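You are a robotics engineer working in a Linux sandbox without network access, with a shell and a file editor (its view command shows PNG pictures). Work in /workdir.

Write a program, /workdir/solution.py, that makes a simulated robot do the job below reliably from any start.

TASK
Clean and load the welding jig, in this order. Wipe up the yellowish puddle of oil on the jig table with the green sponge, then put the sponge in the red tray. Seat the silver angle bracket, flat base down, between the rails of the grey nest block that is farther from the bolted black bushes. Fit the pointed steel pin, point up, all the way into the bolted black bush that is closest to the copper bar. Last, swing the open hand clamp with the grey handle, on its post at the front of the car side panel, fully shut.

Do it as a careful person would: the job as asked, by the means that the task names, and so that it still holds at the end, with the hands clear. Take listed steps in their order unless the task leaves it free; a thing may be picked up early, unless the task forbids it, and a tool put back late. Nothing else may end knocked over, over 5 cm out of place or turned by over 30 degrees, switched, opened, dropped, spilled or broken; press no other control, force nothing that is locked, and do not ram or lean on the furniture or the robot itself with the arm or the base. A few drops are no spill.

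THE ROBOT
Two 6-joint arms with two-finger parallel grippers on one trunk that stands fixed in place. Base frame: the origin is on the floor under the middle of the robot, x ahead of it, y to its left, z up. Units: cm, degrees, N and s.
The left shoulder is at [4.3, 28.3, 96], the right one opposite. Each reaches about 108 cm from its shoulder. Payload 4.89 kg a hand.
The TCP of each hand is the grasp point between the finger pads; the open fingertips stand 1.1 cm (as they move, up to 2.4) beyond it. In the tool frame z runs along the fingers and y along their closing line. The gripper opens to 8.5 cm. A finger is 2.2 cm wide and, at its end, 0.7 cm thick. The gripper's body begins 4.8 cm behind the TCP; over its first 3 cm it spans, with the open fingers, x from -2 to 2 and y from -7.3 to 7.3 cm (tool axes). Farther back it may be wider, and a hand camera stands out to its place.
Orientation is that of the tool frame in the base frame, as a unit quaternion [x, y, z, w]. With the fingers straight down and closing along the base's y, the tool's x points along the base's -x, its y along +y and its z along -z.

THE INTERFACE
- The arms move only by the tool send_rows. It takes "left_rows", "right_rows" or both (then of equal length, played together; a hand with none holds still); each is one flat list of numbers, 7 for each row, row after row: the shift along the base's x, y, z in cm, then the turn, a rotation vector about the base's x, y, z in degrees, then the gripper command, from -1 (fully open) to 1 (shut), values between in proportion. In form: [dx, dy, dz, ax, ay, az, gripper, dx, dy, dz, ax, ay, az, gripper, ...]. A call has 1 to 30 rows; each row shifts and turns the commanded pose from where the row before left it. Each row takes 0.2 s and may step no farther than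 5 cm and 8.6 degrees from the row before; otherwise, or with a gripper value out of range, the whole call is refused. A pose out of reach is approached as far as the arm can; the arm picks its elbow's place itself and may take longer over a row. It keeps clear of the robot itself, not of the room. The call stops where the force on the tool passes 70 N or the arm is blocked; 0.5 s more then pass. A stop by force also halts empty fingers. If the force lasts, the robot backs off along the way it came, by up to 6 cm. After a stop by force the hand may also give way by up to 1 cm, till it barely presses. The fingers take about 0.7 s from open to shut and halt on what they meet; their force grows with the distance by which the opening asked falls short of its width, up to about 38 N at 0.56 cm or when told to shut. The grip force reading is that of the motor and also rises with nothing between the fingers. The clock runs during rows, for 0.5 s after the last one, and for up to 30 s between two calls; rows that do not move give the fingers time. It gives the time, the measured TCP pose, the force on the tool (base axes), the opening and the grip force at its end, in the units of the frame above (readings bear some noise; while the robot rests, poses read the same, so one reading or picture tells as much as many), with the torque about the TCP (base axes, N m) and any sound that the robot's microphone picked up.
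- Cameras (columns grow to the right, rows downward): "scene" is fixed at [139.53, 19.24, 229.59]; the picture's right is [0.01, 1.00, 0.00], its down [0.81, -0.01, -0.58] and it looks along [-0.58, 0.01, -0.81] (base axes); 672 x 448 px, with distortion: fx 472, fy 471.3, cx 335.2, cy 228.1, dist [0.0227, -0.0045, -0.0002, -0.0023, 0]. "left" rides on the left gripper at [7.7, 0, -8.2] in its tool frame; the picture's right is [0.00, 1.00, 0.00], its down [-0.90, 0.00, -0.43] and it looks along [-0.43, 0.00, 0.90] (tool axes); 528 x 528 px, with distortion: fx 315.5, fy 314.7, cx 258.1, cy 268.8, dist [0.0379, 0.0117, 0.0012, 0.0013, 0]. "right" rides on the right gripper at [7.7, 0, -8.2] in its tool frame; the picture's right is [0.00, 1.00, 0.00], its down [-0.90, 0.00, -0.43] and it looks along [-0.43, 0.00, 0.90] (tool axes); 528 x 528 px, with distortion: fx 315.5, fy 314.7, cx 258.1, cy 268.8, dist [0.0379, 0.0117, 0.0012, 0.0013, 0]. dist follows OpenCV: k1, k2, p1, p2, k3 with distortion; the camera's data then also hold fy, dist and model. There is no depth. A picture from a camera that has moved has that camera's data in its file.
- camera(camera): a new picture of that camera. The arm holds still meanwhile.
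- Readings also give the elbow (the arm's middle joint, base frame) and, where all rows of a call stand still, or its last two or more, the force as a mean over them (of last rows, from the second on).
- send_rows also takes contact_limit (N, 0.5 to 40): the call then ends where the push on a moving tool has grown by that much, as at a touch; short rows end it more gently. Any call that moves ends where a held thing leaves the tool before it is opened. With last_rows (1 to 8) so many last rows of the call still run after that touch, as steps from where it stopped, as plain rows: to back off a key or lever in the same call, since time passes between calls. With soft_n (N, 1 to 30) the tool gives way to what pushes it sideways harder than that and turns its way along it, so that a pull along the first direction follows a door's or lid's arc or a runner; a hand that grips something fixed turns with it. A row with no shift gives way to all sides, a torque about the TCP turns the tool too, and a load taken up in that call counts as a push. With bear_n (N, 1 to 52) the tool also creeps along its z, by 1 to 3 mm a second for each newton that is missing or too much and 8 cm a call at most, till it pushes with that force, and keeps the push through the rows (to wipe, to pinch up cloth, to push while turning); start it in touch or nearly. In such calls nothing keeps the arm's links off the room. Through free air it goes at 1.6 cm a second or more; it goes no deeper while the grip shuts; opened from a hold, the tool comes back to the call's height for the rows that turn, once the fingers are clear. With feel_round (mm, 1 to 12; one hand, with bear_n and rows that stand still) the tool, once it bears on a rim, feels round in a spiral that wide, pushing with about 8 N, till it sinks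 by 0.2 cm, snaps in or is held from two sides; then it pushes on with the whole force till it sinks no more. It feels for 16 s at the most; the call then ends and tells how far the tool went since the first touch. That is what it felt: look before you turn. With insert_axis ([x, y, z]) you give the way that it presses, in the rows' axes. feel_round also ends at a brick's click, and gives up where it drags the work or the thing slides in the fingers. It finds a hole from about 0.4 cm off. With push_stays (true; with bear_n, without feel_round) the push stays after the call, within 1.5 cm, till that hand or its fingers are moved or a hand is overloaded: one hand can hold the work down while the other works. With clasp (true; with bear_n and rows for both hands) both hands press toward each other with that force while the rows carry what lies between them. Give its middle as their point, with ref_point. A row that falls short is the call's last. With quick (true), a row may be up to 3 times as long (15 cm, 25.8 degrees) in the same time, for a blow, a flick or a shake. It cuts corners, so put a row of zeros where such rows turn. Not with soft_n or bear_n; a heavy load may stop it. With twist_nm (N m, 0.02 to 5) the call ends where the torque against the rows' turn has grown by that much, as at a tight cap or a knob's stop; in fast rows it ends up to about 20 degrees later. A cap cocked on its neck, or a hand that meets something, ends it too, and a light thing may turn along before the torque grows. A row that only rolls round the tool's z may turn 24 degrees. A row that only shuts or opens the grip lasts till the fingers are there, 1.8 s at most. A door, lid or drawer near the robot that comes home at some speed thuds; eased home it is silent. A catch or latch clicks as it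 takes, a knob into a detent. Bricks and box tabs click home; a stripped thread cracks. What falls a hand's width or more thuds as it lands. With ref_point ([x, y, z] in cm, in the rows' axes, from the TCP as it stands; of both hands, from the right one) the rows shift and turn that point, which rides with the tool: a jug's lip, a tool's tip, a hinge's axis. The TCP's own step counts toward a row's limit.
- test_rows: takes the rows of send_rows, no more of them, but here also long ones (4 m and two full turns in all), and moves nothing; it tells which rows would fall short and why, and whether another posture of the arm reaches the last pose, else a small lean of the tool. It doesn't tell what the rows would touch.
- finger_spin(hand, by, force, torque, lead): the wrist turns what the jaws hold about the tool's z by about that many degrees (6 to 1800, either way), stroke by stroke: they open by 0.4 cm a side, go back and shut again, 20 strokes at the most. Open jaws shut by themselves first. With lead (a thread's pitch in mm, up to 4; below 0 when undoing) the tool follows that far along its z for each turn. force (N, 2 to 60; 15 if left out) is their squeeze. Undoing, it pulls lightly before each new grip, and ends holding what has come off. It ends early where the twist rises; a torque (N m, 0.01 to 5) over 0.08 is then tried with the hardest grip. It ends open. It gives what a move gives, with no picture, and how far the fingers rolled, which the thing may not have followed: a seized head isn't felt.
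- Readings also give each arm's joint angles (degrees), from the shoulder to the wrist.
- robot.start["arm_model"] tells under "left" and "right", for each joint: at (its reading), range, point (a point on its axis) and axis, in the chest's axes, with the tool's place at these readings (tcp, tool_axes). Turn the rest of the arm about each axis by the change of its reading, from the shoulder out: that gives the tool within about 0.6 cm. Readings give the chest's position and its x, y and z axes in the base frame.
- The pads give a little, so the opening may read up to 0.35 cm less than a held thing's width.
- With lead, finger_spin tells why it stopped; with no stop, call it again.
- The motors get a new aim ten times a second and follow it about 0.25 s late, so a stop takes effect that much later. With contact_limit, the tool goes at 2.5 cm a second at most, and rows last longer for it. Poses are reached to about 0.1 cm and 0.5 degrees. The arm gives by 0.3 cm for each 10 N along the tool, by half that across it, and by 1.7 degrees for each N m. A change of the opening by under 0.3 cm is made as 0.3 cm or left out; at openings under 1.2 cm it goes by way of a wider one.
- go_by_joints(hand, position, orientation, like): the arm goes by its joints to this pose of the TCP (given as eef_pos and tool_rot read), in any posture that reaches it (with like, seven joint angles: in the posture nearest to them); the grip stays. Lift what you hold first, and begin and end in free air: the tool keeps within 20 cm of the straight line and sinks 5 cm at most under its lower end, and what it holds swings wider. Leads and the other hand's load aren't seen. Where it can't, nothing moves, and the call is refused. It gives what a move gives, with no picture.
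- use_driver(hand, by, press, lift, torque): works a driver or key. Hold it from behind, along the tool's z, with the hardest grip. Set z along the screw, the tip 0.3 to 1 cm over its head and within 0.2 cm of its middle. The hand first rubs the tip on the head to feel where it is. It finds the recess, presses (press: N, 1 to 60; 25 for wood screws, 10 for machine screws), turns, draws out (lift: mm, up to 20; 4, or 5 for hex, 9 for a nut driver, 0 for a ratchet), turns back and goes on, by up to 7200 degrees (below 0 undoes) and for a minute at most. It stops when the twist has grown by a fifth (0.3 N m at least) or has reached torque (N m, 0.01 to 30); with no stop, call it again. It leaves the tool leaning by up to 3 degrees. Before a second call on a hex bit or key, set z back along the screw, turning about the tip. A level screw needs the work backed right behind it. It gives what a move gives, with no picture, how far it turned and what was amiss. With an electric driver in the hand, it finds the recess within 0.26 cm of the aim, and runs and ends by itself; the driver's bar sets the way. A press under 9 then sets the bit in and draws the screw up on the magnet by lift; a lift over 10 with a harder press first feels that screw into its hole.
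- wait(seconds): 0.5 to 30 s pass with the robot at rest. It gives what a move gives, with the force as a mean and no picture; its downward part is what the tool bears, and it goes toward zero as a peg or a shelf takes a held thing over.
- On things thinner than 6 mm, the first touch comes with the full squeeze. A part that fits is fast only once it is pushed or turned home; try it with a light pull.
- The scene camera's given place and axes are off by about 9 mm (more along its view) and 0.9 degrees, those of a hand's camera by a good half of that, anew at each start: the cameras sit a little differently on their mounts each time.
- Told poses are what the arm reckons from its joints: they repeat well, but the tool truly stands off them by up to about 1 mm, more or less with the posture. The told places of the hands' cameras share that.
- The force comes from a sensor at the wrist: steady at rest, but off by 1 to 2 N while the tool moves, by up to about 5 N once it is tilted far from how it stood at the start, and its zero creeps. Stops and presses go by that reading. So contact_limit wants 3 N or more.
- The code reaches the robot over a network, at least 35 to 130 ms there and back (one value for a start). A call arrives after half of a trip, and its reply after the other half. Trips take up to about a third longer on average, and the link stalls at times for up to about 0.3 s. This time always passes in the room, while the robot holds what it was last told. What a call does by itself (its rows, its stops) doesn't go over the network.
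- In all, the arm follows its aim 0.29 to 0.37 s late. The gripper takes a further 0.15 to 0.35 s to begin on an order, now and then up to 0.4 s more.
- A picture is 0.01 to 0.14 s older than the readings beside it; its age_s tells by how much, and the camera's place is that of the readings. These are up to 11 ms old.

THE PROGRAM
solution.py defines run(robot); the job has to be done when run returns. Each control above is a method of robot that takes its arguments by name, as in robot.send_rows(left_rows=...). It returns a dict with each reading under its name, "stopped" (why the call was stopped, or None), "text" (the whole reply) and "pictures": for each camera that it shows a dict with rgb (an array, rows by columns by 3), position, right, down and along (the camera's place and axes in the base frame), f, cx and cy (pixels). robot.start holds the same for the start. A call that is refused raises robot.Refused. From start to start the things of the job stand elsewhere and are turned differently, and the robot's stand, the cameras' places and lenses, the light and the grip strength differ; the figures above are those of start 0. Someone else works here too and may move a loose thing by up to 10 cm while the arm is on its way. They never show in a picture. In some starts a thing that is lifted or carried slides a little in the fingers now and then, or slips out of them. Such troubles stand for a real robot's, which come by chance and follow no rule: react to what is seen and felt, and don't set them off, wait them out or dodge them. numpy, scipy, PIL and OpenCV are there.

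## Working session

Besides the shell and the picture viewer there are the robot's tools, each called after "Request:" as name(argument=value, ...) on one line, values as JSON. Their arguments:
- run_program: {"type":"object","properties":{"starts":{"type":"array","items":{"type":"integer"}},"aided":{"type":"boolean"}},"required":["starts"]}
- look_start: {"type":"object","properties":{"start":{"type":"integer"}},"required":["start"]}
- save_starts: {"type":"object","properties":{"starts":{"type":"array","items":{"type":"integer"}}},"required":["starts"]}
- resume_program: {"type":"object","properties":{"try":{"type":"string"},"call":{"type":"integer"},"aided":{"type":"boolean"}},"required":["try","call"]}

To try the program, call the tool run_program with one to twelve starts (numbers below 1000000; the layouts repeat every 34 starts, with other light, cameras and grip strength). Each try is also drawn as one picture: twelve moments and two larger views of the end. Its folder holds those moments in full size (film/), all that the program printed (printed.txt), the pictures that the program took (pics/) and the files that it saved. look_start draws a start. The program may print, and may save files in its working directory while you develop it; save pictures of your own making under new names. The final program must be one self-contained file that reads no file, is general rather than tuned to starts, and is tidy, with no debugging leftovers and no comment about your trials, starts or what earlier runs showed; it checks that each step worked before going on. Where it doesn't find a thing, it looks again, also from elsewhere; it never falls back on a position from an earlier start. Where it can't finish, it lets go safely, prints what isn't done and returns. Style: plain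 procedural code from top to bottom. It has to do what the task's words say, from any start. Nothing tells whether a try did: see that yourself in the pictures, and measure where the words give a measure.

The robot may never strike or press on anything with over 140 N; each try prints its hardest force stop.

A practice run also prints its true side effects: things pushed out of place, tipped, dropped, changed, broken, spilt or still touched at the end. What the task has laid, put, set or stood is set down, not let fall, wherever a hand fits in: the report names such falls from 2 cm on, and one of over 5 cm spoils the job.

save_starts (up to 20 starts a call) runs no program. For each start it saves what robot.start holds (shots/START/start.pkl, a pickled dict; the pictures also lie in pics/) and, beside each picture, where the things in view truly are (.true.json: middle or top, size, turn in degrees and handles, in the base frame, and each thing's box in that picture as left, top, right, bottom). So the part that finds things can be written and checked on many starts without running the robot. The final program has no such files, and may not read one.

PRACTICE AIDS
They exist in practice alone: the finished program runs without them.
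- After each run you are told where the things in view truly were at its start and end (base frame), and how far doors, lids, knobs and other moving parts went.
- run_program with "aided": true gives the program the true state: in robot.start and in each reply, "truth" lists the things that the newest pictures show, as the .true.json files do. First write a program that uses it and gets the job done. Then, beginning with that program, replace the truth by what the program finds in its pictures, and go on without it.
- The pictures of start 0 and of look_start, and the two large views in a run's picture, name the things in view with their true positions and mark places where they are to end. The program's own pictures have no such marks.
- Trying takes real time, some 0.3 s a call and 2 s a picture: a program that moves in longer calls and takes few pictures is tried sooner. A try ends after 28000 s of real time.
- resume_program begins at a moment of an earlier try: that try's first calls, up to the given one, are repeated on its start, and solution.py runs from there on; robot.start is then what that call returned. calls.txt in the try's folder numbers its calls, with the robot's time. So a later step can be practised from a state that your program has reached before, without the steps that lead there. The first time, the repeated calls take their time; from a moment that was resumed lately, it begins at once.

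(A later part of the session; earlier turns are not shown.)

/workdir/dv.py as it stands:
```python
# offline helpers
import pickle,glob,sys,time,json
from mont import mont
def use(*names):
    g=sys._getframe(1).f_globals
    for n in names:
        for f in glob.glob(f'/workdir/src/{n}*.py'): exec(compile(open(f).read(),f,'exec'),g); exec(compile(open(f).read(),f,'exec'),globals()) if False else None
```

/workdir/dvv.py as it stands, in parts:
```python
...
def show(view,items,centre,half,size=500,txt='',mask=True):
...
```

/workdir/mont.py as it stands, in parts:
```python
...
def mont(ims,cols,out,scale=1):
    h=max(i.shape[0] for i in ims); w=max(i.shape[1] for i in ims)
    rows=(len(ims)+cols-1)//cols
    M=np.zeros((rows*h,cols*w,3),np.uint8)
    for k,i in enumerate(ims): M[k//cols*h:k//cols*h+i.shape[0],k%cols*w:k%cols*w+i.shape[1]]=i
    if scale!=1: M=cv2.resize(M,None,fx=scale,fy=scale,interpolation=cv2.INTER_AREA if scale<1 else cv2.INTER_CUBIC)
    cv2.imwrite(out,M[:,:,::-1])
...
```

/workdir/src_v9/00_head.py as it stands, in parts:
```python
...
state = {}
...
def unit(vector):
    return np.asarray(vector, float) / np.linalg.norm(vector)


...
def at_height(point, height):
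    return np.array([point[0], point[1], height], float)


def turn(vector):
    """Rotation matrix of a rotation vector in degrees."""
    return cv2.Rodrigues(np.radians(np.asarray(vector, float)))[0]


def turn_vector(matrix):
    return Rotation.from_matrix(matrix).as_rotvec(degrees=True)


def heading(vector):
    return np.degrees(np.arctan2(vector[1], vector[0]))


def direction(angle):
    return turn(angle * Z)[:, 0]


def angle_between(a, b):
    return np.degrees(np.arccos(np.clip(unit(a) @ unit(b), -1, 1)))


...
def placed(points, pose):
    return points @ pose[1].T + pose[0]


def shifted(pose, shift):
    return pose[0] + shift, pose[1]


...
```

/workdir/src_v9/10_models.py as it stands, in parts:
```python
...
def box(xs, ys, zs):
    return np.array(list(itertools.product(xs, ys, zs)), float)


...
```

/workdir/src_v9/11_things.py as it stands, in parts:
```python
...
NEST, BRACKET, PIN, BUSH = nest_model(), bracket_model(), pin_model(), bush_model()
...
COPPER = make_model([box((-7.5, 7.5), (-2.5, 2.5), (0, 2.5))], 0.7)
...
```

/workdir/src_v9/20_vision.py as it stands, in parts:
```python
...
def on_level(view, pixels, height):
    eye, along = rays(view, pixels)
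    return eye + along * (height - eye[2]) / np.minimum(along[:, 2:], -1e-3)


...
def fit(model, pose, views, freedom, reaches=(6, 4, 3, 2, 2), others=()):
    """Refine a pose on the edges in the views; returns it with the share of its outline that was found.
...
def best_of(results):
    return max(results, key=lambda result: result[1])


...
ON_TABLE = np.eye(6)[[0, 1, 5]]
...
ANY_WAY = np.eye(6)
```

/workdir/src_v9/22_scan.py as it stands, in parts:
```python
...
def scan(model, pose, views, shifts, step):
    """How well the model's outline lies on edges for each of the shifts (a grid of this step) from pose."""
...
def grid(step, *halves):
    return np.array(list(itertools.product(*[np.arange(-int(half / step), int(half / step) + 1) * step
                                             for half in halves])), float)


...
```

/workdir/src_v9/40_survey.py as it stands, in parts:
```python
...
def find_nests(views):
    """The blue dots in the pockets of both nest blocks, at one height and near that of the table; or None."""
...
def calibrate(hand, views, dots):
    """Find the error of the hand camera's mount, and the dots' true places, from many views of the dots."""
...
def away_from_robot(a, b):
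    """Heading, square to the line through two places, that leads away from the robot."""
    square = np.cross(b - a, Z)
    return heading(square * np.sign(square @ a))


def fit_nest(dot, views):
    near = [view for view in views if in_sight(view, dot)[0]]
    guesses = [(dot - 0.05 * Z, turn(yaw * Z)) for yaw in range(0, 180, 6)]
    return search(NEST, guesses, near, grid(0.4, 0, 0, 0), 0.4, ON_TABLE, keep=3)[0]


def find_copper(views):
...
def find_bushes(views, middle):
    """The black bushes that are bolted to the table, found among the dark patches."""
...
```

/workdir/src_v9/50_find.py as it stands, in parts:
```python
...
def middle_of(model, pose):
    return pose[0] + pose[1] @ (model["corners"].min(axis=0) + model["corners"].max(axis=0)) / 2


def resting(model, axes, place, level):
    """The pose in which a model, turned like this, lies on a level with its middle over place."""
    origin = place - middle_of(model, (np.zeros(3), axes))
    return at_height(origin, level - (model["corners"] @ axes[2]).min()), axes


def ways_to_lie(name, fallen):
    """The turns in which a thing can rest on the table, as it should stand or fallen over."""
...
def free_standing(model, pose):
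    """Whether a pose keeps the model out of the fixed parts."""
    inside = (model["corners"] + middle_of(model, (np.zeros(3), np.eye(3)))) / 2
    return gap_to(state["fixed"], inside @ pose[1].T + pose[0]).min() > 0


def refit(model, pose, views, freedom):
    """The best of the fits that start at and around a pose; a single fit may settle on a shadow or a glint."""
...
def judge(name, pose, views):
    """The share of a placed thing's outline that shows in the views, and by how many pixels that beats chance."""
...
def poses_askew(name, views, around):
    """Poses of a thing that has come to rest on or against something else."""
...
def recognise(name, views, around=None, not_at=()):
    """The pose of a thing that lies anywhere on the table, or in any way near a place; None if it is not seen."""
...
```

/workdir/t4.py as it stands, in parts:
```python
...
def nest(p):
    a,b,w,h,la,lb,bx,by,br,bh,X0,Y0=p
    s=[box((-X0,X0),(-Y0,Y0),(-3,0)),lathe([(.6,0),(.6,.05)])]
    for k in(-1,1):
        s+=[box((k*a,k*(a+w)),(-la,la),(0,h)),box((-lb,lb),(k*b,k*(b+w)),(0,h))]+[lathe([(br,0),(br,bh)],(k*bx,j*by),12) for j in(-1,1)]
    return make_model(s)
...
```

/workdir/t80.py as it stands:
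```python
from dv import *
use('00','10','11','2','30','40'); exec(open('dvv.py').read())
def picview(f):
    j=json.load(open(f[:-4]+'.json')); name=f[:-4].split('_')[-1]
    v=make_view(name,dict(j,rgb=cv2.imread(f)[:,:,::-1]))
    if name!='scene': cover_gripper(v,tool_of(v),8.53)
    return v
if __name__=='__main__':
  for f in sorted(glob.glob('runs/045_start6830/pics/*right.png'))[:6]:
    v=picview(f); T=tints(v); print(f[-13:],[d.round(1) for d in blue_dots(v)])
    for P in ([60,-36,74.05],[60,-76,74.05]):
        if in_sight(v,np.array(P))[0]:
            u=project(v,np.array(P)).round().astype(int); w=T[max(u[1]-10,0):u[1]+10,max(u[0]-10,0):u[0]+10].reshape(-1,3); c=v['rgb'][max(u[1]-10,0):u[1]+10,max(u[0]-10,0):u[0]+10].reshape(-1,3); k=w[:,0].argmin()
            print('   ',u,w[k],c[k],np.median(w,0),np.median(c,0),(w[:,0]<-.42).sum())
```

Request:
run_program(starts=[20400,20401,20415,20422,20423,20424,20425,20428,20429,20430,20431,20433])

```text
start 20400: the program ran to its end; ended at 231 s after 159 calls; force stops 0; side effects: none; picture: runs/048_start20400/film.png
truly, at the start (base frame, cm): scouring sponge middle [53.7, -5.7, 72.6]; shim tray middle [29.0, 33.2, 72.5], turned -45.0 degrees; gusset bracket middle [64.3, 4.9, 72.8], turned -45.0 degrees; left bracket nest top [57.3, 27.6, 74.0], turned -45.0 degrees; locating pin middle [72.8, -6.4, 75.0], turned -45.0 degrees; left pin bush top [95.5, -13.4, 71.0], turned -45.0 degrees; front middle hand clamp middle [45.2, 55.1, 125.0], turned to 75.0 degrees (shut 0.0, open 75.0)
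truly, at the end (base frame, cm): scouring sponge middle [29.3, 33.0, 73.0]; shim tray middle [29.0, 33.2, 72.5], turned -45.0 degrees; gusset bracket middle [57.4, 27.6, 75.8], turned -45.0 degrees; left bracket nest top [57.3, 27.6, 74.0], turned -45.0 degrees; locating pin middle [95.5, -13.4, 75.0], turned -45.0 degrees; left pin bush top [95.5, -13.4, 71.0], turned -45.0 degrees; front middle hand clamp middle [50.4, 60.3, 119.5], turned to -0.0 degrees (shut 0.0, open 75.0)
truly, parts that move: front middle hand clamp turns from 0 (shut) to 75 (open) degrees: 75 at the start, -0 to 75 on the way, -0 at the end; front left hand clamp turns from 0 (shut) to 75 (open) degrees: -0 at the start, -0 to -0 on the way, -0 at the end
The job is done.

start 20401: the program ran to its end; ended at 251 s after 177 calls; force stops 0; side effects: none; picture: runs/048_start20401/film.png
truly, at the start (base frame, cm): scouring sponge middle [53.7, -12.7, 72.6]; shim tray middle [29.0, 26.2, 72.5], turned -45.0 degrees; gusset bracket middle [64.3, -2.1, 72.8], turned -45.0 degrees; left bracket nest top [57.3, 20.5, 74.0], turned -45.0 degrees; locating pin middle [72.8, -13.4, 75.0], turned -45.0 degrees; left pin bush top [95.5, -20.5, 71.0], turned -45.0 degrees; front middle hand clamp middle [45.2, 48.1, 125.0], turned to 75.0 degrees (shut 0.0, open 75.0)
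truly, at the end (base frame, cm): scouring sponge middle [29.0, 26.1, 73.0]; shim tray middle [29.0, 26.2, 72.5], turned -45.0 degrees; gusset bracket middle [57.3, 20.4, 75.8], turned -45.0 degrees; left bracket nest top [57.3, 20.5, 74.0], turned -45.0 degrees; locating pin middle [95.5, -20.5, 75.0], turned -49.0 degrees; left pin bush top [95.5, -20.5, 71.0], turned -45.0 degrees; front middle hand clamp middle [50.4, 53.2, 119.5], turned to -0.0 degrees (shut 0.0, open 75.0)
truly, parts that move: front middle hand clamp turns from 0 (shut) to 75 (open) degrees: 75 at the start, -0 to 75 on the way, -0 at the end; front left hand clamp turns from 0 (shut) to 75 (open) degrees: -0 at the start, -0 to -0 on the way, -0 at the end
Beginning anew: the bracket has been moved.
The job is done.

start 20415: the program ran to its end; ended at 245 s after 174 calls; force stops 0; side effects: none; picture: runs/048_start20415/film.png
truly, at the start (base frame, cm): scouring sponge middle [57.3, -9.2, 72.6]; shim tray middle [32.5, 29.7, 72.5], turned -45.0 degrees; gusset bracket middle [67.9, 1.4, 72.8], turned -45.0 degrees; left bracket nest top [60.8, 24.1, 74.0], turned -45.0 degrees; locating pin middle [76.4, -9.9, 75.0], turned -45.0 degrees; left pin bush top [99.0, -16.9, 71.0], turned -45.0 degrees; front middle hand clamp middle [48.8, 51.6, 125.0], turned to 75.0 degrees (shut 0.0, open 75.0)
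truly, at the end (base frame, cm): scouring sponge middle [32.6, 29.8, 73.0]; shim tray middle [32.5, 29.7, 72.5], turned -45.0 degrees; gusset bracket middle [60.8, 24.0, 75.8], turned -45.0 degrees; left bracket nest top [60.8, 24.1, 74.0], turned -45.0 degrees; locating pin middle [99.1, -16.9, 75.0], turned -45.0 degrees; left pin bush top [99.0, -16.9, 71.0], turned -45.0 degrees; front middle hand clamp middle [53.9, 56.8, 119.5], turned to -0.0 degrees (shut 0.0, open 75.0)
truly, parts that move: front middle hand clamp turns from 0 (shut) to 75 (open) degrees: 75 at the start, -0 to 75 on the way, -0 at the end; front left hand clamp turns from 0 (shut) to 75 (open) degrees: -0 at the start, -0 to -0 on the way, -0 at the end
The job is done.

start 20422: the program ran to its end; ended at 228 s after 160 calls; force stops 0; side effects: none; picture: runs/048_start20422/film.png
truly, at the start (base frame, cm): scouring sponge middle [53.7, -12.7, 72.6]; shim tray middle [29.0, 26.2, 72.5], turned -45.0 degrees; gusset bracket middle [64.3, -2.1, 72.8], turned -45.0 degrees; left bracket nest top [57.3, 20.5, 74.0], turned -45.0 degrees; locating pin middle [72.8, -13.4, 75.0], turned -45.0 degrees; left pin bush top [95.5, -20.5, 71.0], turned -45.0 degrees; front middle hand clamp middle [45.2, 48.1, 125.0], turned to 75.0 degrees (shut 0.0, open 75.0)
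truly, at the end (base frame, cm): scouring sponge middle [29.0, 26.2, 73.0]; shim tray middle [29.0, 26.2, 72.5], turned -45.0 degrees; gusset bracket middle [57.3, 20.5, 75.8], turned -45.0 degrees; left bracket nest top [57.3, 20.5, 74.0], turned -45.0 degrees; locating pin middle [95.5, -20.5, 75.0], turned -45.0 degrees; left pin bush top [95.5, -20.5, 71.0], turned -45.0 degrees; front middle hand clamp middle [50.4, 53.2, 119.5], turned to -0.0 degrees (shut 0.0, open 75.0)
truly, parts that move: front middle hand clamp turns from 0 (shut) to 75 (open) degrees: 75 at the start, -0 to 75 on the way, -0 at the end; front left hand clamp turns from 0 (shut) to 75 (open) degrees: -0 at the start, -0 to -0 on the way, -0 at the end
The job is done.

start 20423: the program ran to its end; ended at 287 s after 206 calls; force stops 0; side effects: none; picture: runs/048_start20423/film.png
truly, at the start (base frame, cm): scouring sponge middle [53.7, -12.7, 72.6]; shim tray middle [29.0, 26.2, 72.5], turned -45.0 degrees; gusset bracket middle [64.3, -2.1, 72.8], turned -45.0 degrees; left bracket nest top [57.3, 20.5, 74.0], turned -45.0 degrees; locating pin middle [72.8, -13.4, 75.0], turned -45.0 degrees; left pin bush top [95.5, -20.5, 71.0], turned -45.0 degrees; front middle hand clamp middle [45.2, 48.1, 125.0], turned to 75.0 degrees (shut 0.0, open 75.0)
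truly, at the end (base frame, cm): scouring sponge middle [29.1, 26.0, 73.0]; shim tray middle [29.0, 26.2, 72.5], turned -45.0 degrees; gusset bracket middle [57.3, 20.6, 75.8], turned -45.0 degrees; left bracket nest top [57.3, 20.5, 74.0], turned -45.0 degrees; locating pin middle [95.5, -20.5, 75.0], turned -46.0 degrees; left pin bush top [95.5, -20.5, 71.0], turned -45.0 degrees; front middle hand clamp middle [50.4, 53.2, 119.5], turned to -0.0 degrees (shut 0.0, open 75.0)
truly, parts that move: front middle hand clamp turns from 0 (shut) to 75 (open) degrees: 75 at the start, -0 to 75 on the way, -0 at the end; front left hand clamp turns from 0 (shut) to 75 (open) degrees: -0 at the start, -0 to -0 on the way, -0 at the end
Beginning anew: the bracket slipped out of the fingers.
Beginning anew: the bracket slipped out of the fingers.
The job is done.

start 20424: the program ran to its end; ended at 256 s after 195 calls; force stops 0; side effects: none; picture: runs/048_start20424/film.png
truly, at the start (base frame, cm): scouring sponge middle [57.3, -2.1, 72.6]; shim tray middle [32.5, 36.8, 72.5], turned -45.0 degrees; gusset bracket middle [67.9, 8.5, 72.8], turned -45.0 degrees; left bracket nest top [60.8, 31.1, 74.0], turned -45.0 degrees; locating pin middle [76.4, -2.8, 75.0], turned -45.0 degrees; left pin bush top [99.0, -9.9, 71.0], turned -45.0 degrees; front middle hand clamp middle [48.8, 58.7, 125.0], turned to 75.0 degrees (shut 0.0, open 75.0)
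truly, at the end (base frame, cm): scouring sponge middle [32.5, 36.7, 73.0]; shim tray middle [32.5, 36.8, 72.5], turned -45.0 degrees; gusset bracket middle [60.8, 31.1, 75.8], turned -45.0 degrees; left bracket nest top [60.8, 31.1, 74.0], turned -45.0 degrees; locating pin middle [99.1, -9.9, 75.0], turned -46.0 degrees; left pin bush top [99.0, -9.9, 71.0], turned -45.0 degrees; front middle hand clamp middle [53.9, 63.8, 119.5], turned to -0.0 degrees (shut 0.0, open 75.0)
truly, parts that move: front middle hand clamp turns from 0 (shut) to 75 (open) degrees: 75 at the start, -0 to 75 on the way, -0 at the end; front left hand clamp turns from 0 (shut) to 75 (open) degrees: -0 at the start, -0 to -0 on the way, -0 at the end
The job is done.

start 20425: the program ran to its end; ended at 222 s after 164 calls; force stops 0; side effects: none; picture: runs/048_start20425/film.png
truly, at the start (base frame, cm): scouring sponge middle [53.7, -12.7, 72.6]; shim tray middle [29.0, 26.2, 72.5], turned -45.0 degrees; gusset bracket middle [64.3, -2.1, 72.8], turned -45.0 degrees; left bracket nest top [57.3, 20.5, 74.0], turned -45.0 degrees; locating pin middle [72.8, -13.4, 75.0], turned -45.0 degrees; left pin bush top [95.5, -20.5, 71.0], turned -45.0 degrees; front middle hand clamp middle [45.2, 48.1, 125.0], turned to 75.0 degrees (shut 0.0, open 75.0)
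truly, at the end (base frame, cm): scouring sponge middle [29.1, 26.4, 73.0]; shim tray middle [29.0, 26.2, 72.5], turned -45.0 degrees; gusset bracket middle [57.3, 20.5, 75.8], turned -44.0 degrees; left bracket nest top [57.3, 20.5, 74.0], turned -45.0 degrees; locating pin middle [95.5, -20.4, 75.0], turned -45.0 degrees; left pin bush top [95.5, -20.5, 71.0], turned -45.0 degrees; front middle hand clamp middle [50.4, 53.2, 119.5], turned to -0.0 degrees (shut 0.0, open 75.0)
truly, parts that move: front middle hand clamp turns from 0 (shut) to 75 (open) degrees: 75 at the start, -0 to 75 on the way, -0 at the end; front left hand clamp turns from 0 (shut) to 75 (open) degrees: -0 at the start, -0 to -0 on the way, -0 at the end
The job is done.

start 20428: the program ran to its end; ended at 227 s after 167 calls; force stops 0; side effects: none; picture: runs/048_start20428/film.png
truly, at the start (base frame, cm): scouring sponge middle [34.0, -57.0, 72.6]; shim tray middle [44.0, -12.0, 72.5], turned -90.0 degrees; gusset bracket middle [49.0, -57.0, 72.8], turned -90.0 degrees; left bracket nest top [60.0, -36.0, 74.0], turned -90.0 degrees; locating pin middle [47.0, -71.0, 75.0], turned -90.0 degrees; left pin bush top [58.0, -92.0, 71.0], turned -90.0 degrees; front middle hand clamp middle [71.0, -8.0, 125.0], turned to 75.0 degrees (shut 0.0, open 75.0); front left hand clamp middle [78.4, 29.7, 119.4], turned to -0.0 degrees (shut 0.0, open 75.0)
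truly, at the end (base frame, cm): scouring sponge middle [44.1, -11.7, 73.0]; shim tray middle [44.0, -12.0, 72.5], turned -90.0 degrees; gusset bracket middle [60.0, -36.1, 75.8], turned -90.0 degrees; left bracket nest top [60.0, -36.0, 74.0], turned -90.0 degrees; locating pin middle [58.0, -91.9, 75.0], turned -90.0 degrees; left pin bush top [58.0, -92.0, 71.0], turned -90.0 degrees; front middle hand clamp middle [78.3, -8.0, 119.5], turned to -0.0 degrees (shut 0.0, open 75.0); front left hand clamp middle [78.4, 29.7, 119.4], turned to -0.0 degrees (shut 0.0, open 75.0)
truly, parts that move: front middle hand clamp turns from 0 (shut) to 75 (open) degrees: 75 at the start, -0 to 75 on the way, -0 at the end; front left hand clamp turns from 0 (shut) to 75 (open) degrees: -0 at the start, -0 to -0 on the way, -0 at the end
The job is done.

start 20429: the program ran to its end; ended at 317 s after 168 calls; force stops 0; side effects: none; picture: runs/048_start20429/film.png
truly, at the start (base frame, cm): scouring sponge middle [60.8, -5.7, 72.6]; shim tray middle [36.1, 33.2, 72.5], turned -45.0 degrees; gusset bracket middle [71.4, 4.9, 72.8], turned -45.0 degrees; left bracket nest top [64.3, 27.6, 74.0], turned -45.0 degrees; locating pin middle [79.9, -6.4, 75.0], turned -45.0 degrees; left pin bush top [102.5, -13.4, 71.0], turned -45.0 degrees; front middle hand clamp middle [52.3, 55.1, 125.0], turned to 75.0 degrees (shut 0.0, open 75.0)
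truly, at the end (base frame, cm): scouring sponge middle [36.0, 33.1, 73.0]; shim tray middle [36.1, 33.2, 72.5], turned -45.0 degrees; gusset bracket middle [68.0, 25.3, 77.4], turned 31.0 degrees; left bracket nest top [64.3, 27.6, 74.0], turned -45.0 degrees; locating pin middle [79.9, -6.4, 75.0], turned -45.0 degrees; left pin bush top [102.5, -13.4, 71.0], turned -45.0 degrees; front middle hand clamp middle [52.3, 55.1, 125.0], turned to 75.0 degrees (shut 0.0, open 75.0)
truly, parts that move: front middle hand clamp turns from 0 (shut) to 75 (open) degrees: 75 at the start, 75 to 75 on the way, 75 at the end
Beginning anew: the bracket slipped out of the fingers.
Trying again: there is no room to take the bracket.
Stopped: there is no room to take the bracket. Not done: seat the bracket, fit the pin, shut the clamp.

start 20430: the program ran to its end; ended at 229 s after 163 calls; force stops 0; side effects: none; picture: runs/048_start20430/film.png
truly, at the start (base frame, cm): scouring sponge middle [34.0, -57.0, 72.6]; shim tray middle [44.0, -12.0, 72.5], turned -90.0 degrees; gusset bracket middle [49.0, -57.0, 72.8], turned -90.0 degrees; left bracket nest top [60.0, -36.0, 74.0], turned -90.0 degrees; locating pin middle [47.0, -71.0, 75.0], turned -90.0 degrees; left pin bush top [58.0, -92.0, 71.0], turned -90.0 degrees; front middle hand clamp middle [71.0, -8.0, 125.0], turned to 75.0 degrees (shut 0.0, open 75.0); front left hand clamp middle [78.4, 29.7, 119.4], turned to -0.0 degrees (shut 0.0, open 75.0)
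truly, at the end (base frame, cm): scouring sponge middle [44.2, -12.1, 73.0]; shim tray middle [44.0, -12.0, 72.5], turned -90.0 degrees; gusset bracket middle [60.1, -36.0, 75.8], turned -90.0 degrees; left bracket nest top [60.0, -36.0, 74.0], turned -90.0 degrees; locating pin middle [58.0, -92.0, 75.0], turned -90.0 degrees; left pin bush top [58.0, -92.0, 71.0], turned -90.0 degrees; front middle hand clamp middle [78.3, -8.0, 119.5], turned to -0.0 degrees (shut 0.0, open 75.0); front left hand clamp middle [78.4, 29.7, 119.4], turned to -0.0 degrees (shut 0.0, open 75.0)
truly, parts that move: front middle hand clamp turns from 0 (shut) to 75 (open) degrees: 75 at the start, -0 to 75 on the way, -0 at the end; front left hand clamp turns from 0 (shut) to 75 (open) degrees: -0 at the start, -0 to -0 on the way, -0 at the end
The job is done.

start 20431: the program ran to its end; ended at 215 s after 163 calls; force stops 0; side effects: none; picture: runs/048_start20431/film.png
truly, at the start (base frame, cm): scouring sponge middle [53.7, -12.7, 72.6]; shim tray middle [29.0, 26.2, 72.5], turned -45.0 degrees; gusset bracket middle [64.3, -2.1, 72.8], turned -45.0 degrees; left bracket nest top [57.3, 20.5, 74.0], turned -45.0 degrees; locating pin middle [72.8, -13.4, 75.0], turned -45.0 degrees; left pin bush top [95.5, -20.5, 71.0], turned -45.0 degrees; front middle hand clamp middle [45.2, 48.1, 125.0], turned to 75.0 degrees (shut 0.0, open 75.0)
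truly, at the end (base frame, cm): scouring sponge middle [29.0, 26.0, 73.0]; shim tray middle [29.0, 26.2, 72.5], turned -45.0 degrees; gusset bracket middle [57.3, 20.5, 75.8], turned -45.0 degrees; left bracket nest top [57.3, 20.5, 74.0], turned -45.0 degrees; locating pin middle [95.5, -20.4, 75.0], turned -45.0 degrees; left pin bush top [95.5, -20.5, 71.0], turned -45.0 degrees; front middle hand clamp middle [50.4, 53.2, 119.5], turned to -0.0 degrees (shut 0.0, open 75.0)
truly, parts that move: front middle hand clamp turns from 0 (shut) to 75 (open) degrees: 75 at the start, -0 to 75 on the way, -0 at the end; front left hand clamp turns from 0 (shut) to 75 (open) degrees: -0 at the start, -0 to -0 on the way, -0 at the end
The job is done.

start 20433: the program ran to its end; ended at 245 s after 161 calls; force stops 0; side effects: none; picture: runs/048_start20433/film.png
truly, at the start (base frame, cm): scouring sponge middle [64.4, -9.2, 72.6]; shim tray middle [39.6, 29.7, 72.5], turned -45.0 degrees; gusset bracket middle [75.0, 1.4, 72.8], turned -45.0 degrees; left bracket nest top [67.9, 24.1, 74.0], turned -45.0 degrees; locating pin middle [83.4, -9.9, 75.0], turned -45.0 degrees; left pin bush top [106.1, -16.9, 71.0], turned -45.0 degrees; front middle hand clamp middle [55.8, 51.6, 125.0], turned to 75.0 degrees (shut 0.0, open 75.0)
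truly, at the end (base frame, cm): scouring sponge middle [39.8, 29.7, 73.0]; shim tray middle [39.6, 29.7, 72.5], turned -45.0 degrees; gusset bracket middle [67.9, 24.1, 75.8], turned -45.0 degrees; left bracket nest top [67.9, 24.1, 74.0], turned -45.0 degrees; locating pin middle [106.1, -17.0, 75.0], turned 15.0 degrees; left pin bush top [106.1, -16.9, 71.0], turned -45.0 degrees; front middle hand clamp middle [61.0, 56.8, 119.5], turned to -0.0 degrees (shut 0.0, open 75.0)
truly, parts that move: front middle hand clamp turns from 0 (shut) to 75 (open) degrees: 75 at the start, -0 to 75 on the way, -0 at the end; front left hand clamp turns from 0 (shut) to 75 (open) degrees: -0 at the start, -0 to -0 on the way, -0 at the end
The job is done.
```

```bash
cd /workdir && ls runs/048_start20429/pics/*.png | wc -l; python3 - <<'E'
import glob,cv2,numpy as np
fs=sorted(glob.glob('runs/048_start20429/pics/*right.png'))
print([f[-13:-10] for f in fs])
sel=fs[-14:]
ims=[cv2.imread(f) for f in sel]
for f,i in zip(sel,ims): cv2.putText(i,f[-13:-4],(5,20),0,.7,(0,0,255),2)
ims=[cv2.resize(i,(400,400)) for i in ims]+[np.zeros((400,400,3),np.uint8)]
cv2.imwrite('v/a.png',np.vstack([np.hstack(ims[k:k+5]) for k in (0,5,10)]))
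E
sed -n '55,168p' runs/048_start20429/calls.txt | awk '{printf "%s:%s ",$1,substr($4,1,4)}'
```

```text
44
['000', '003', '007', '010', '014', '017', '021', '024', '028', '032', '037', '042', '061', '064', '067', '072', '077', '083', '091', '095', '099', '104', '106', '117', '120', '123', '127', '131', '134', '137', '141', '144', '148', '151', '154', '158', '161', '164', '168', '171', '175', '186']
55:send 56:came 57:test 58:send 59:send 60:came 61:send 62:send 63:send 64:came 65:send 66:test 67:send 68:send 69:came 70:send 71:send 72:send 73:send 74:test 75:send 76:came 77:test 78:send 79:came 80:test 81:send 82:send 83:came 84:send 85:send 86:send 87:came 88:send 89:came 90:test 91:send 92:send 93:send 94:send 95:send 96:test 97:send 98:came 99:test 100:send 101:came 102:test 103:send 104:came 105:test 106:send 107:came 108:test 109:send 110:came 111:test 112:send 113:came 114:test 115:send 116:came 117:test 118:send 119:came 120:test 121:send 122:came 123:test 124:send 125:came 126:test 127:send 128:came 129:test 130:send 131:came 132:test 133:send 134:came 135:test 136:send 137:came 138:test 139:send 140:came 141:test 142:send 143:came 144:test 145:send 146:came 147:test 148:send 149:came 150:test 151:test 152:test 153:test 154:test 155:test 156:send 157:send 158:test 159:send 160:came 161:test 162:test 163:test 164:test 165:test 166:test 167:send 168:send 
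```

View /workdir/v/a.png

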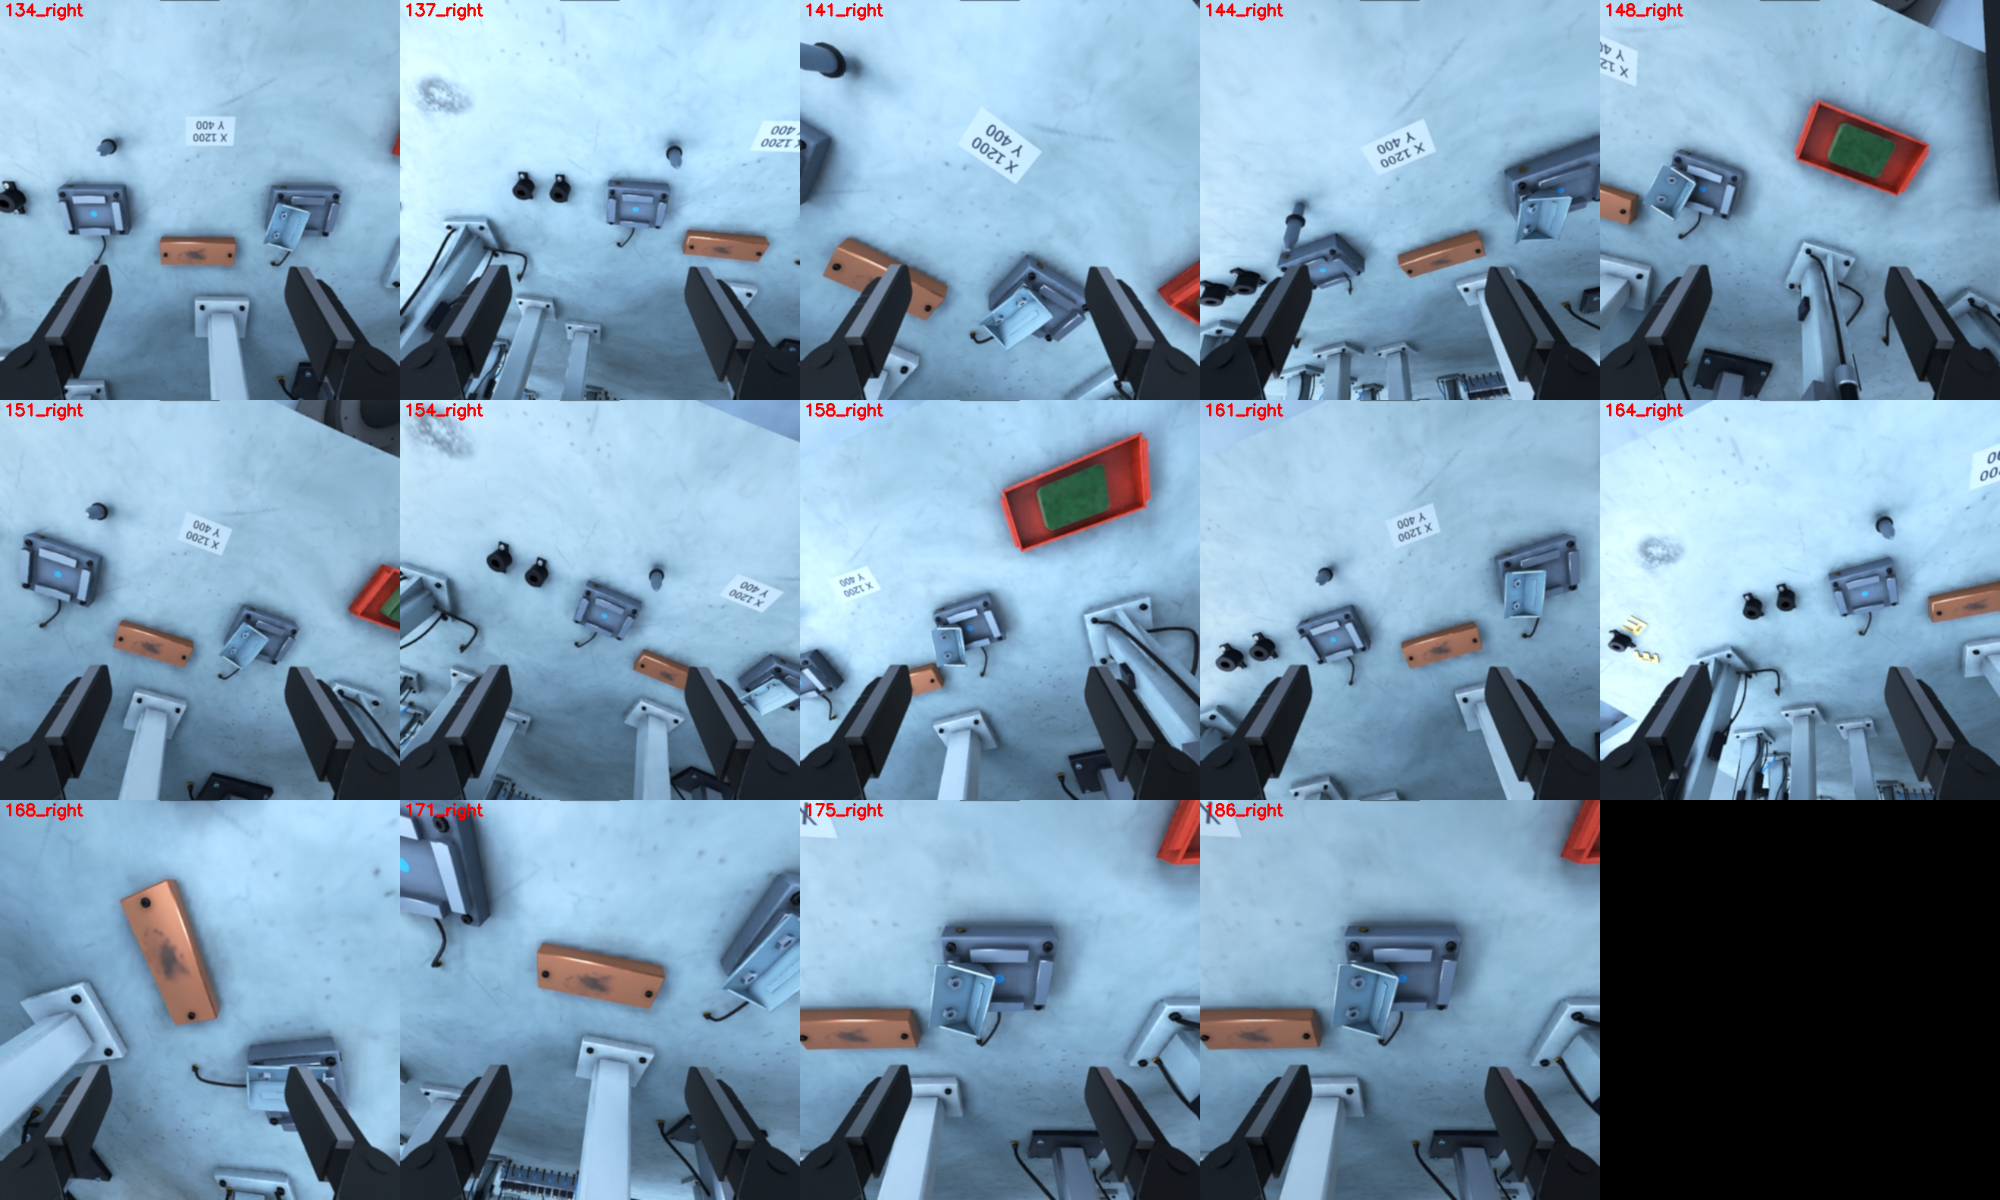

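```bash
cd /workdir && cat mkres.py | cut -c1-260; cat t24.py | cut -c1-220 | head -30; python3 - <<'E'
import glob,cv2,numpy as np
sel=[f'runs/048_start20429/pics/{k}_right.png' for k in('099','104','106','117','120','123','127','175')]
ims=[cv2.imread(f) for f in sel]
for f,i in zip(sel,ims): cv2.putText(i,f[-13:-4],(5,20),0,.7,(0,0,255),2)
ims=[cv2.resize(i,(440,440)) for i in ims]
cv2.imwrite('v/a.png',np.vstack([np.hstack(ims[k:k+4]) for k in (0,4)]))
E
```

```text
import sys,pickle,base64
D={}
for d in sys.argv[2:]:
    st=pickle.load(open(f'runs/{d}/state.pkl','rb')); log=pickle.load(open(f'runs/{d}/log.pkl','rb')); rd={}
    for n,k,r in log:
        if n!='test_rows': rd.update({a:b for a,b in r.items() if a not in('pictures','truth')})
    D[d]=(st,rd); print(d,open(f'runs/{d}/calls.txt').read().splitlines()[-1])
open('dev/resume.py','w').write('''
import base64
_D=_pk.loads(base64.b64decode(%r))
def _run(robot):
    p=np.array(robot.start['right_eef_pos']); d=min(_D,key=lambda d:np.linalg.norm(np.array(_D[d][1]['right_eef_pos'])-p)); st,rd=_D[d]; print(d)
    state.clear(); state.update(st); state.update(robot=robot,readings={**rd,**robot.start},held=None,blocked=[])
    fp=st['fixedposes']; state['fixed']=list(zip([COPPER,NEST,NEST,BUSH,BUSH],fp)); nest,bush=fp[1],fp[3]; V=direction(st['back']); U=np.cross(V,Z); O=at_height(nest[0],st['table'])
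    state['room']=[(BACK_OF_JIG,(O,turn((st['back']-90)*Z))),(CLAMP_POST,(at_height(O-28*U+11*V,117.5),turn((st['back']-90)*Z)))]
    hand='right'; %s
'''%(base64.b64encode(pickle.dumps(D)).decode(),sys.argv[1]))
exec(open('t21.py').read().split("if __name__")[0])
for s in (0,1,15,24,28,29,32):
    nest,bush,O,U,V,J=load(s); state['things']['sponge']=p=(O+10*U-14*V,J); tray=state['things']['tray']
    goto(looking_pose(p[0],tool_turn(state['back']),27,-14))
    goals=[compose(tray,(TRAY_FLOOR*Z,turn(yaw*Z))) for yaw in (0,180)]
    g=sponge_grips('right',p)[0]; t=compose(goals[0],g); P=placed(hand_points(8.5),t)
    print(s,'gap at tray %.2f'%gap_to(neighbours('sponge'),P).min(),desc('sponge',p,choose_way('right','sponge',p,goals)))
```

View /workdir/v/a.png

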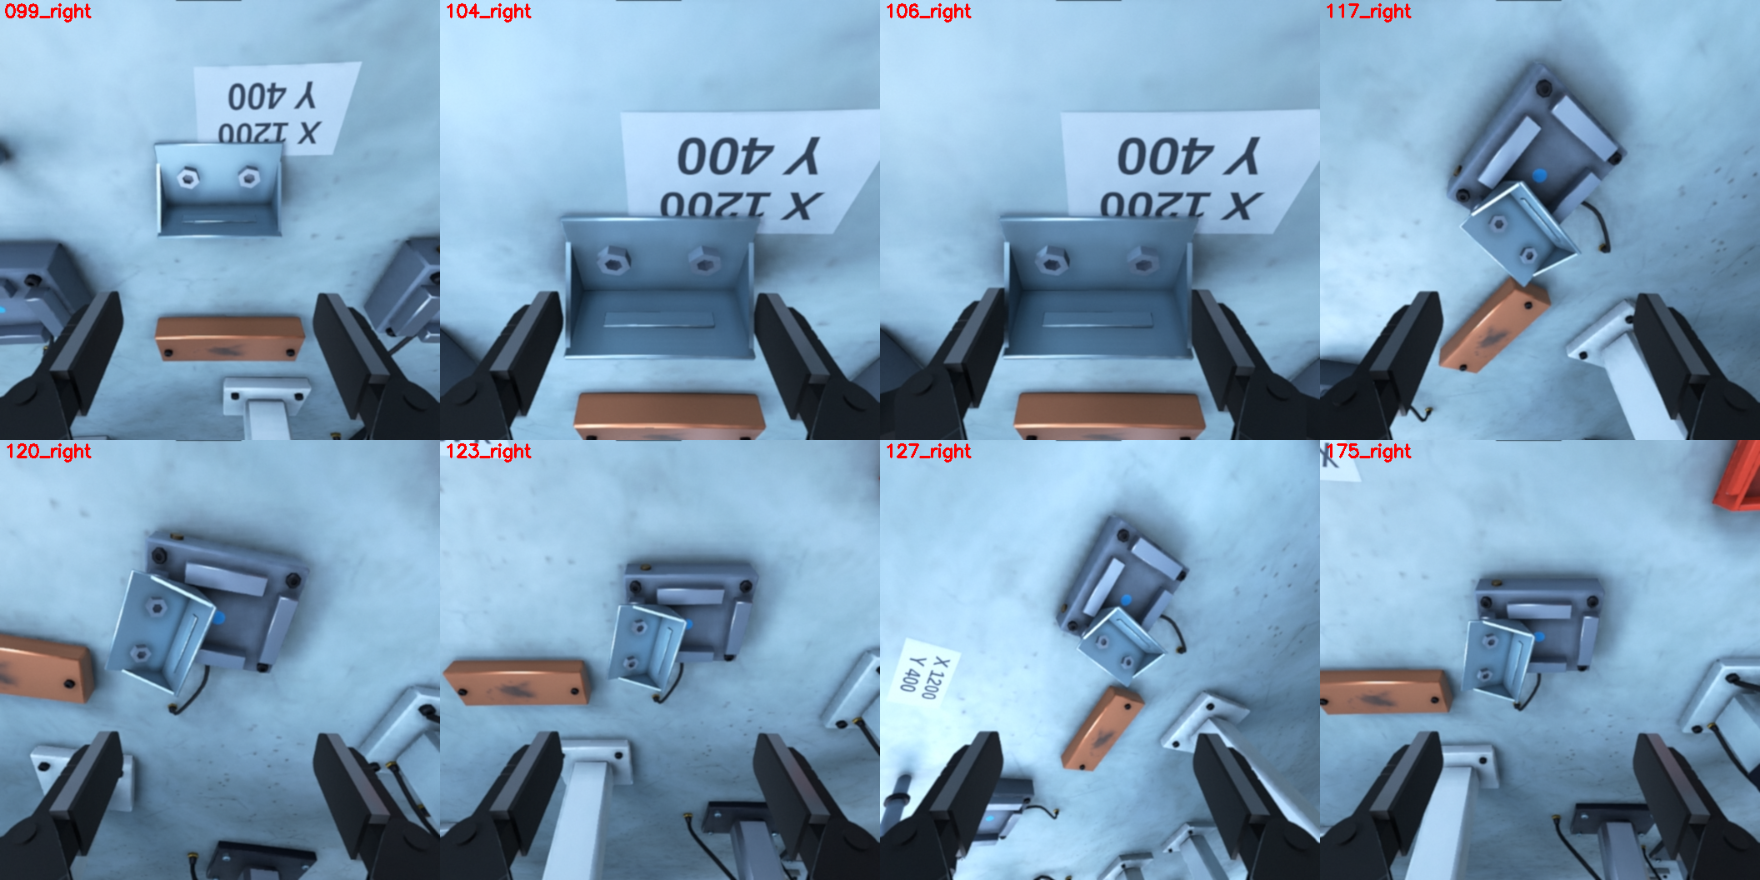

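```bash
cd /workdir && cat > t84.py <<'E'
from t80 import *
use('50')
def setup(d,n=8):
    """state from the survey pictures of a clean run"""
    fs=sorted(glob.glob(d+'/pics/*right.png'))[1:]; state['mounts']['right']=np.zeros(6); state['table']=71
    W=[picview(f) for f in fs[:11]]; high=list(itertools.takewhile(lambda w:w['told'][0][2]>104,W)); close=W[len(high):len(high)+5]
    dots=find_nests(high); dots,c,e=calibrate('right',high+close,dots); state['back']=away_from_robot(*dots)
    nests=[fit_nest(q,close)[0] for q in dots]; mid=dots.mean(0); cop=find_copper(W); B=find_bushes(W,mid)
    B.sort(key=lambda b:np.linalg.norm(b[0]-cop[0])); nests.sort(key=lambda n:-np.linalg.norm(n[0]-B[0][0]))
    state['fixed']=[(COPPER,cop)]+[(NEST,n) for n in nests]+[(BUSH,b) for b in B]; al=unit(nests[1][0]-nests[0][0])
    state['strip']=[at_height(mid-20*direction(state['back'])+s*al,state['table']) for s in(-32,0,28)]; state['things']={}
    return nests[0],B[0]
def trace(*w): print('   ',*[np.round(x,2) if isinstance(x,float) else x for x in w])
if __name__=='__main__':
    d='runs/048_start20429'; nest,bush=setup(d); P=lambda k:picview(f'{d}/pics/{k}_right.png'); print(nest[0],state['table'])
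    g=(at_height(nest[0],state['table'])-3*direction(state['back']),nest[1]); v=P('175')
    pose,sc=refit(BRACKET,g,[v],ON_TABLE); print('false?',pose[0],sc,judge('bracket',pose,[v]),free_standing(BRACKET,pose))
    V=[P('123'),P('127')]; mid=on_level(V[0],np.array([264,264+66.]),state['table']+1.8)[0]; print('around',mid)
    t=time.time(); r=recognise('bracket',V,mid); print(r and (middle_of(BRACKET,r),heading(r[1][:,0]),angle_between(r[1][:,2],Z)),time.time()-t)
    W=V+[P('117'),P('120')]; c=np.array([68,25.3,77.4]); best=[]
    for toward in range(0,360,45):
        for ang in (0,12,25):
            R=turn(ang*direction(toward))@turn(31*Z); best.append(fit(BRACKET,(c-R@[0,0,1.8],R),W,ANY_WAY,(8,6,4,3,2,2),state['fixed']))
    T,sc=best_of(best); print('true fit',middle_of(BRACKET,T),heading(T[1][:,0]),angle_between(T[1][:,2],Z),heading(T[1][:,2]),sc,judge('bracket',T,V),free_standing(BRACKET,T))
    mont([show(w,[(BRACKET,T)],c,90,400) for w in W]+[show(v,[(BRACKET,pose)],c,90,400)],5,'v/a.png',1)
E
python3 t84.py
```

```text
[64.28 27.46 74.08] 71.07687907335921
false? [62.42 25.14 71.08] 0.5667953282855235 (np.float64(0.5704920101432287), np.float64(179.46341750482506)) False
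around [77.38 37.24 72.88]
    recognise bracket poses_standing 76 0.43 [91.71 38.67 72.88] 0
    recognise bracket poses_askew 81 0.48 [88.96 36.51 75.42] 9
(array([88.96, 36.51, 75.42]), np.float64(132.31535892570568), np.float64(8.787142556772016)) 27.403643369674683
true fit [68.07 25.3  77.35] 30.618101202446766 31.19930619221028 133.9578998956691 0.5671285585750674 (np.float64(0.5858361682680296), np.float64(376.44091173455905)) True
```

View /workdir/v/a.png

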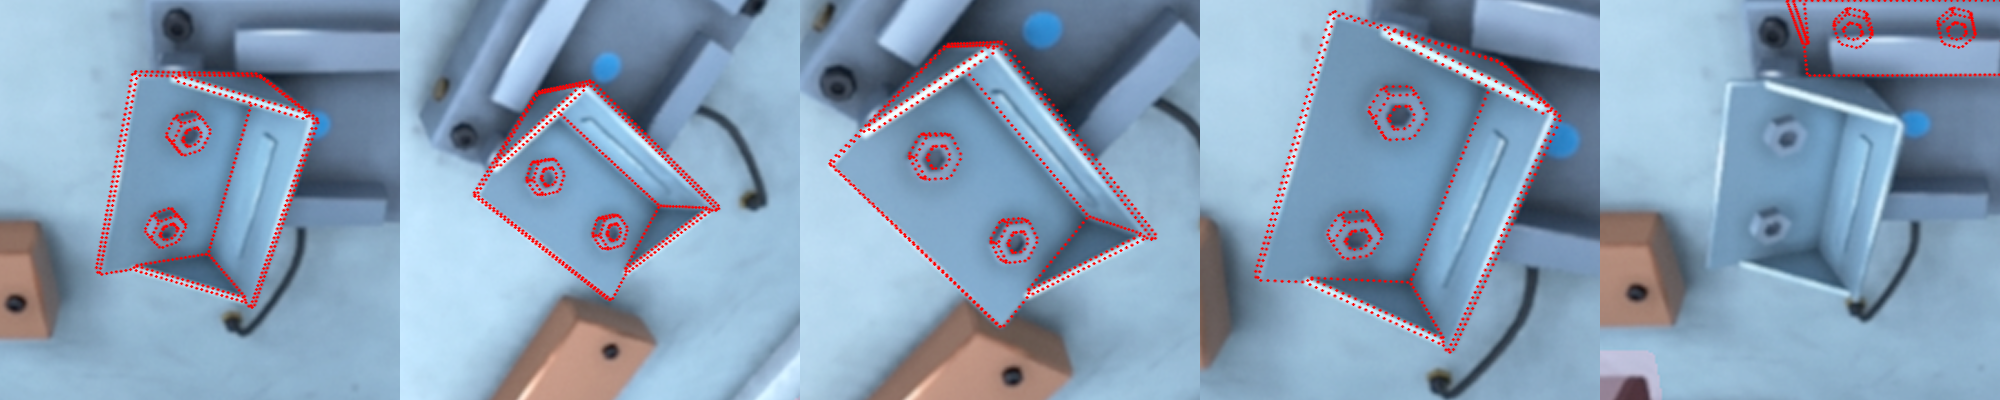

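```bash
cd /workdir && cat > t85.py <<'E'
from t84 import *
d='runs/048_start20429'; nest,bush=setup(d); P=lambda k:picview(f'{d}/pics/{k}_right.png')
V=[P('123'),P('127')]; mid=on_level(V[0],np.array([258,269-79.]),state['table']+1.8)[0]; print('around',mid)
t=time.time(); r=recognise('bracket',V,mid); print(r and (middle_of(BRACKET,r),heading(r[1][:,0]),angle_between(r[1][:,2],Z)),time.time()-t)
if r:
    q=refit(BRACKET,r,V,ON_TABLE); print(q[1],judge('bracket',q[0],V))
for p in poses_askew('bracket',V,mid): print(middle_of(BRACKET,p),round(heading(p[1][:,0])),round(angle_between(p[1][:,2],Z)),judge('bracket',p,V))
c=np.array([68,25.3,77.4]); R=turn(31*direction(134+90))@turn(31*Z); T,sc=fit(BRACKET,(c-R@[0,0,1.8],R),V,ANY_WAY,(8,6,4,3,2,2),state['fixed']); print('true',middle_of(BRACKET,T),sc,angle_between(T[1][:,2],Z),placed(BRACKET['corners'],T)[:,2].min(),scan(BRACKET,T,V,np.zeros((1,3)),.5))
tilts = [np.eye(3)] + [turn(angle * direction(toward)) for angle in (14, 30) for toward in range(0, 360, 45)]
tiles = box((-5, 5), (-5, 5), (0,)) + mid; sh=grid(0.5, 5, 5, 2)
G=[resting(BRACKET, tilt @ axes, tile, state["table"] + 2) for fallen in (False, True) for axes in ways_to_lie('bracket', fallen)[::2] for tilt in tilts for tile in tiles]
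H=[]
for g in G:
    s=scan(BRACKET,g,V,sh,.5); p=shifted(g,sh[s.argmax()]); H.append((s.max(),np.linalg.norm(turn_vector(g[1]@T[1].T)),np.linalg.norm(middle_of(BRACKET,p)-middle_of(BRACKET,T)),free_standing(BRACKET,p),*middle_of(BRACKET,p)))
H=np.array(H); H=H[np.argsort(-H[:,0])]; print(H[:12]); F=H[H[:,3]>0]; k=np.flatnonzero((F[:,1]<25)&(F[:,2]<1.5)); print(k,F[k][:5]); print(H[H[:,1]<16])
E
python3 t85.py
```

```text
around [64.98 23.81 72.88]
    recognise bracket poses_fallen 41 0.41 [73.74 29.77 73.58] 90
    recognise bracket poses_askew 82 0.4 [68.94 25.34 76.2 ] 20
    recognise bracket poses_askew 128 0.42 [67.78 25.14 77.8 ] 18
(array([67.78, 25.14, 77.8 ]), np.float64(37.01324880492905), np.float64(17.82528976243746)) 29.231138944625854
0.4300461656654387 (np.float64(0.4220311196568283), np.float64(187.55422764241558))
[72.79 29.81 74.68] -58 87 (np.float64(0.41418441021098845), np.float64(53.205780427909964))
[68.94 25.34 76.2 ] 39 20 (np.float64(0.4026086187275365), np.float64(116.54554846758045))
[67.78 25.14 77.8 ] 37 18 (np.float64(0.4184074293849022), np.float64(183.5453541629594))
[67.9  25.26 78.39] 31 26 (np.float64(0.31535656247162885), np.float64(77.08187320726773))
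[67.55 25.13 78.17] -140 63 (np.float64(0.3161831985551374), np.float64(71.92337014678134))
[68.48 27.7  76.22] -143 104 (np.float64(0.3164973427376273), np.float64(40.541297809354965))
true [68.04 25.29 77.39] 0.5719411202892503 31.58517517283145 74.0885802830027 [42.66]
[[ 41.67 124.22   5.64   0.    63.48  25.31  74.06]
 [ 39.29  83.68   7.26   0.    60.98  24.31  75.96]
 [ 37.31  92.6    7.22   0.    61.98  24.31  73.58]
 [ 37.29  98.64   5.15   0.    63.48  25.31  74.99]
 [ 36.88  98.64   4.16   0.    64.98  23.81  74.99]
 [ 36.39 118.41   5.14   0.    63.48  25.31  75.01]
 [ 35.45  85.26   6.52   0.    62.48  25.81  74.02]
 [ 35.25 102.43   7.89   0.    60.98  23.31  74.46]
 [ 35.2  102.43   5.42   0.    63.48  25.31  74.46]
 [ 34.87  87.97   6.87   0.    61.98  23.81  74.5 ]
 [ 34.77  95.21   6.27   0.    62.48  25.81  74.52]
 [ 34.6  119.26   6.55   0.    62.48  24.81  73.95]]
[ 16 195 201] [[27.55 20.84  0.75  1.   67.48 24.81 77.51]
 [19.58 24.51  1.49  1.   67.98 23.81 77.47]
 [19.39 23.79  0.8   1.   68.48 25.31 76.72]]
[[32.89  9.26  2.08  0.   68.98 25.81 75.61]
 [27.01 11.18  7.    0.   62.98 28.81 74.06]
 [24.14  9.26  3.72  0.   64.98 23.31 76.61]
 [23.07 11.18  1.5   0.   68.48 25.81 76.06]
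 [19.42  9.26  3.32  0.   66.98 23.81 74.61]
 [17.91  9.26  3.67  0.   64.98 24.31 75.61]
 [16.01 11.18  7.23  1.   74.98 23.31 77.56]
 [15.52 11.18  3.66  1.   64.98 23.31 77.06]]
```

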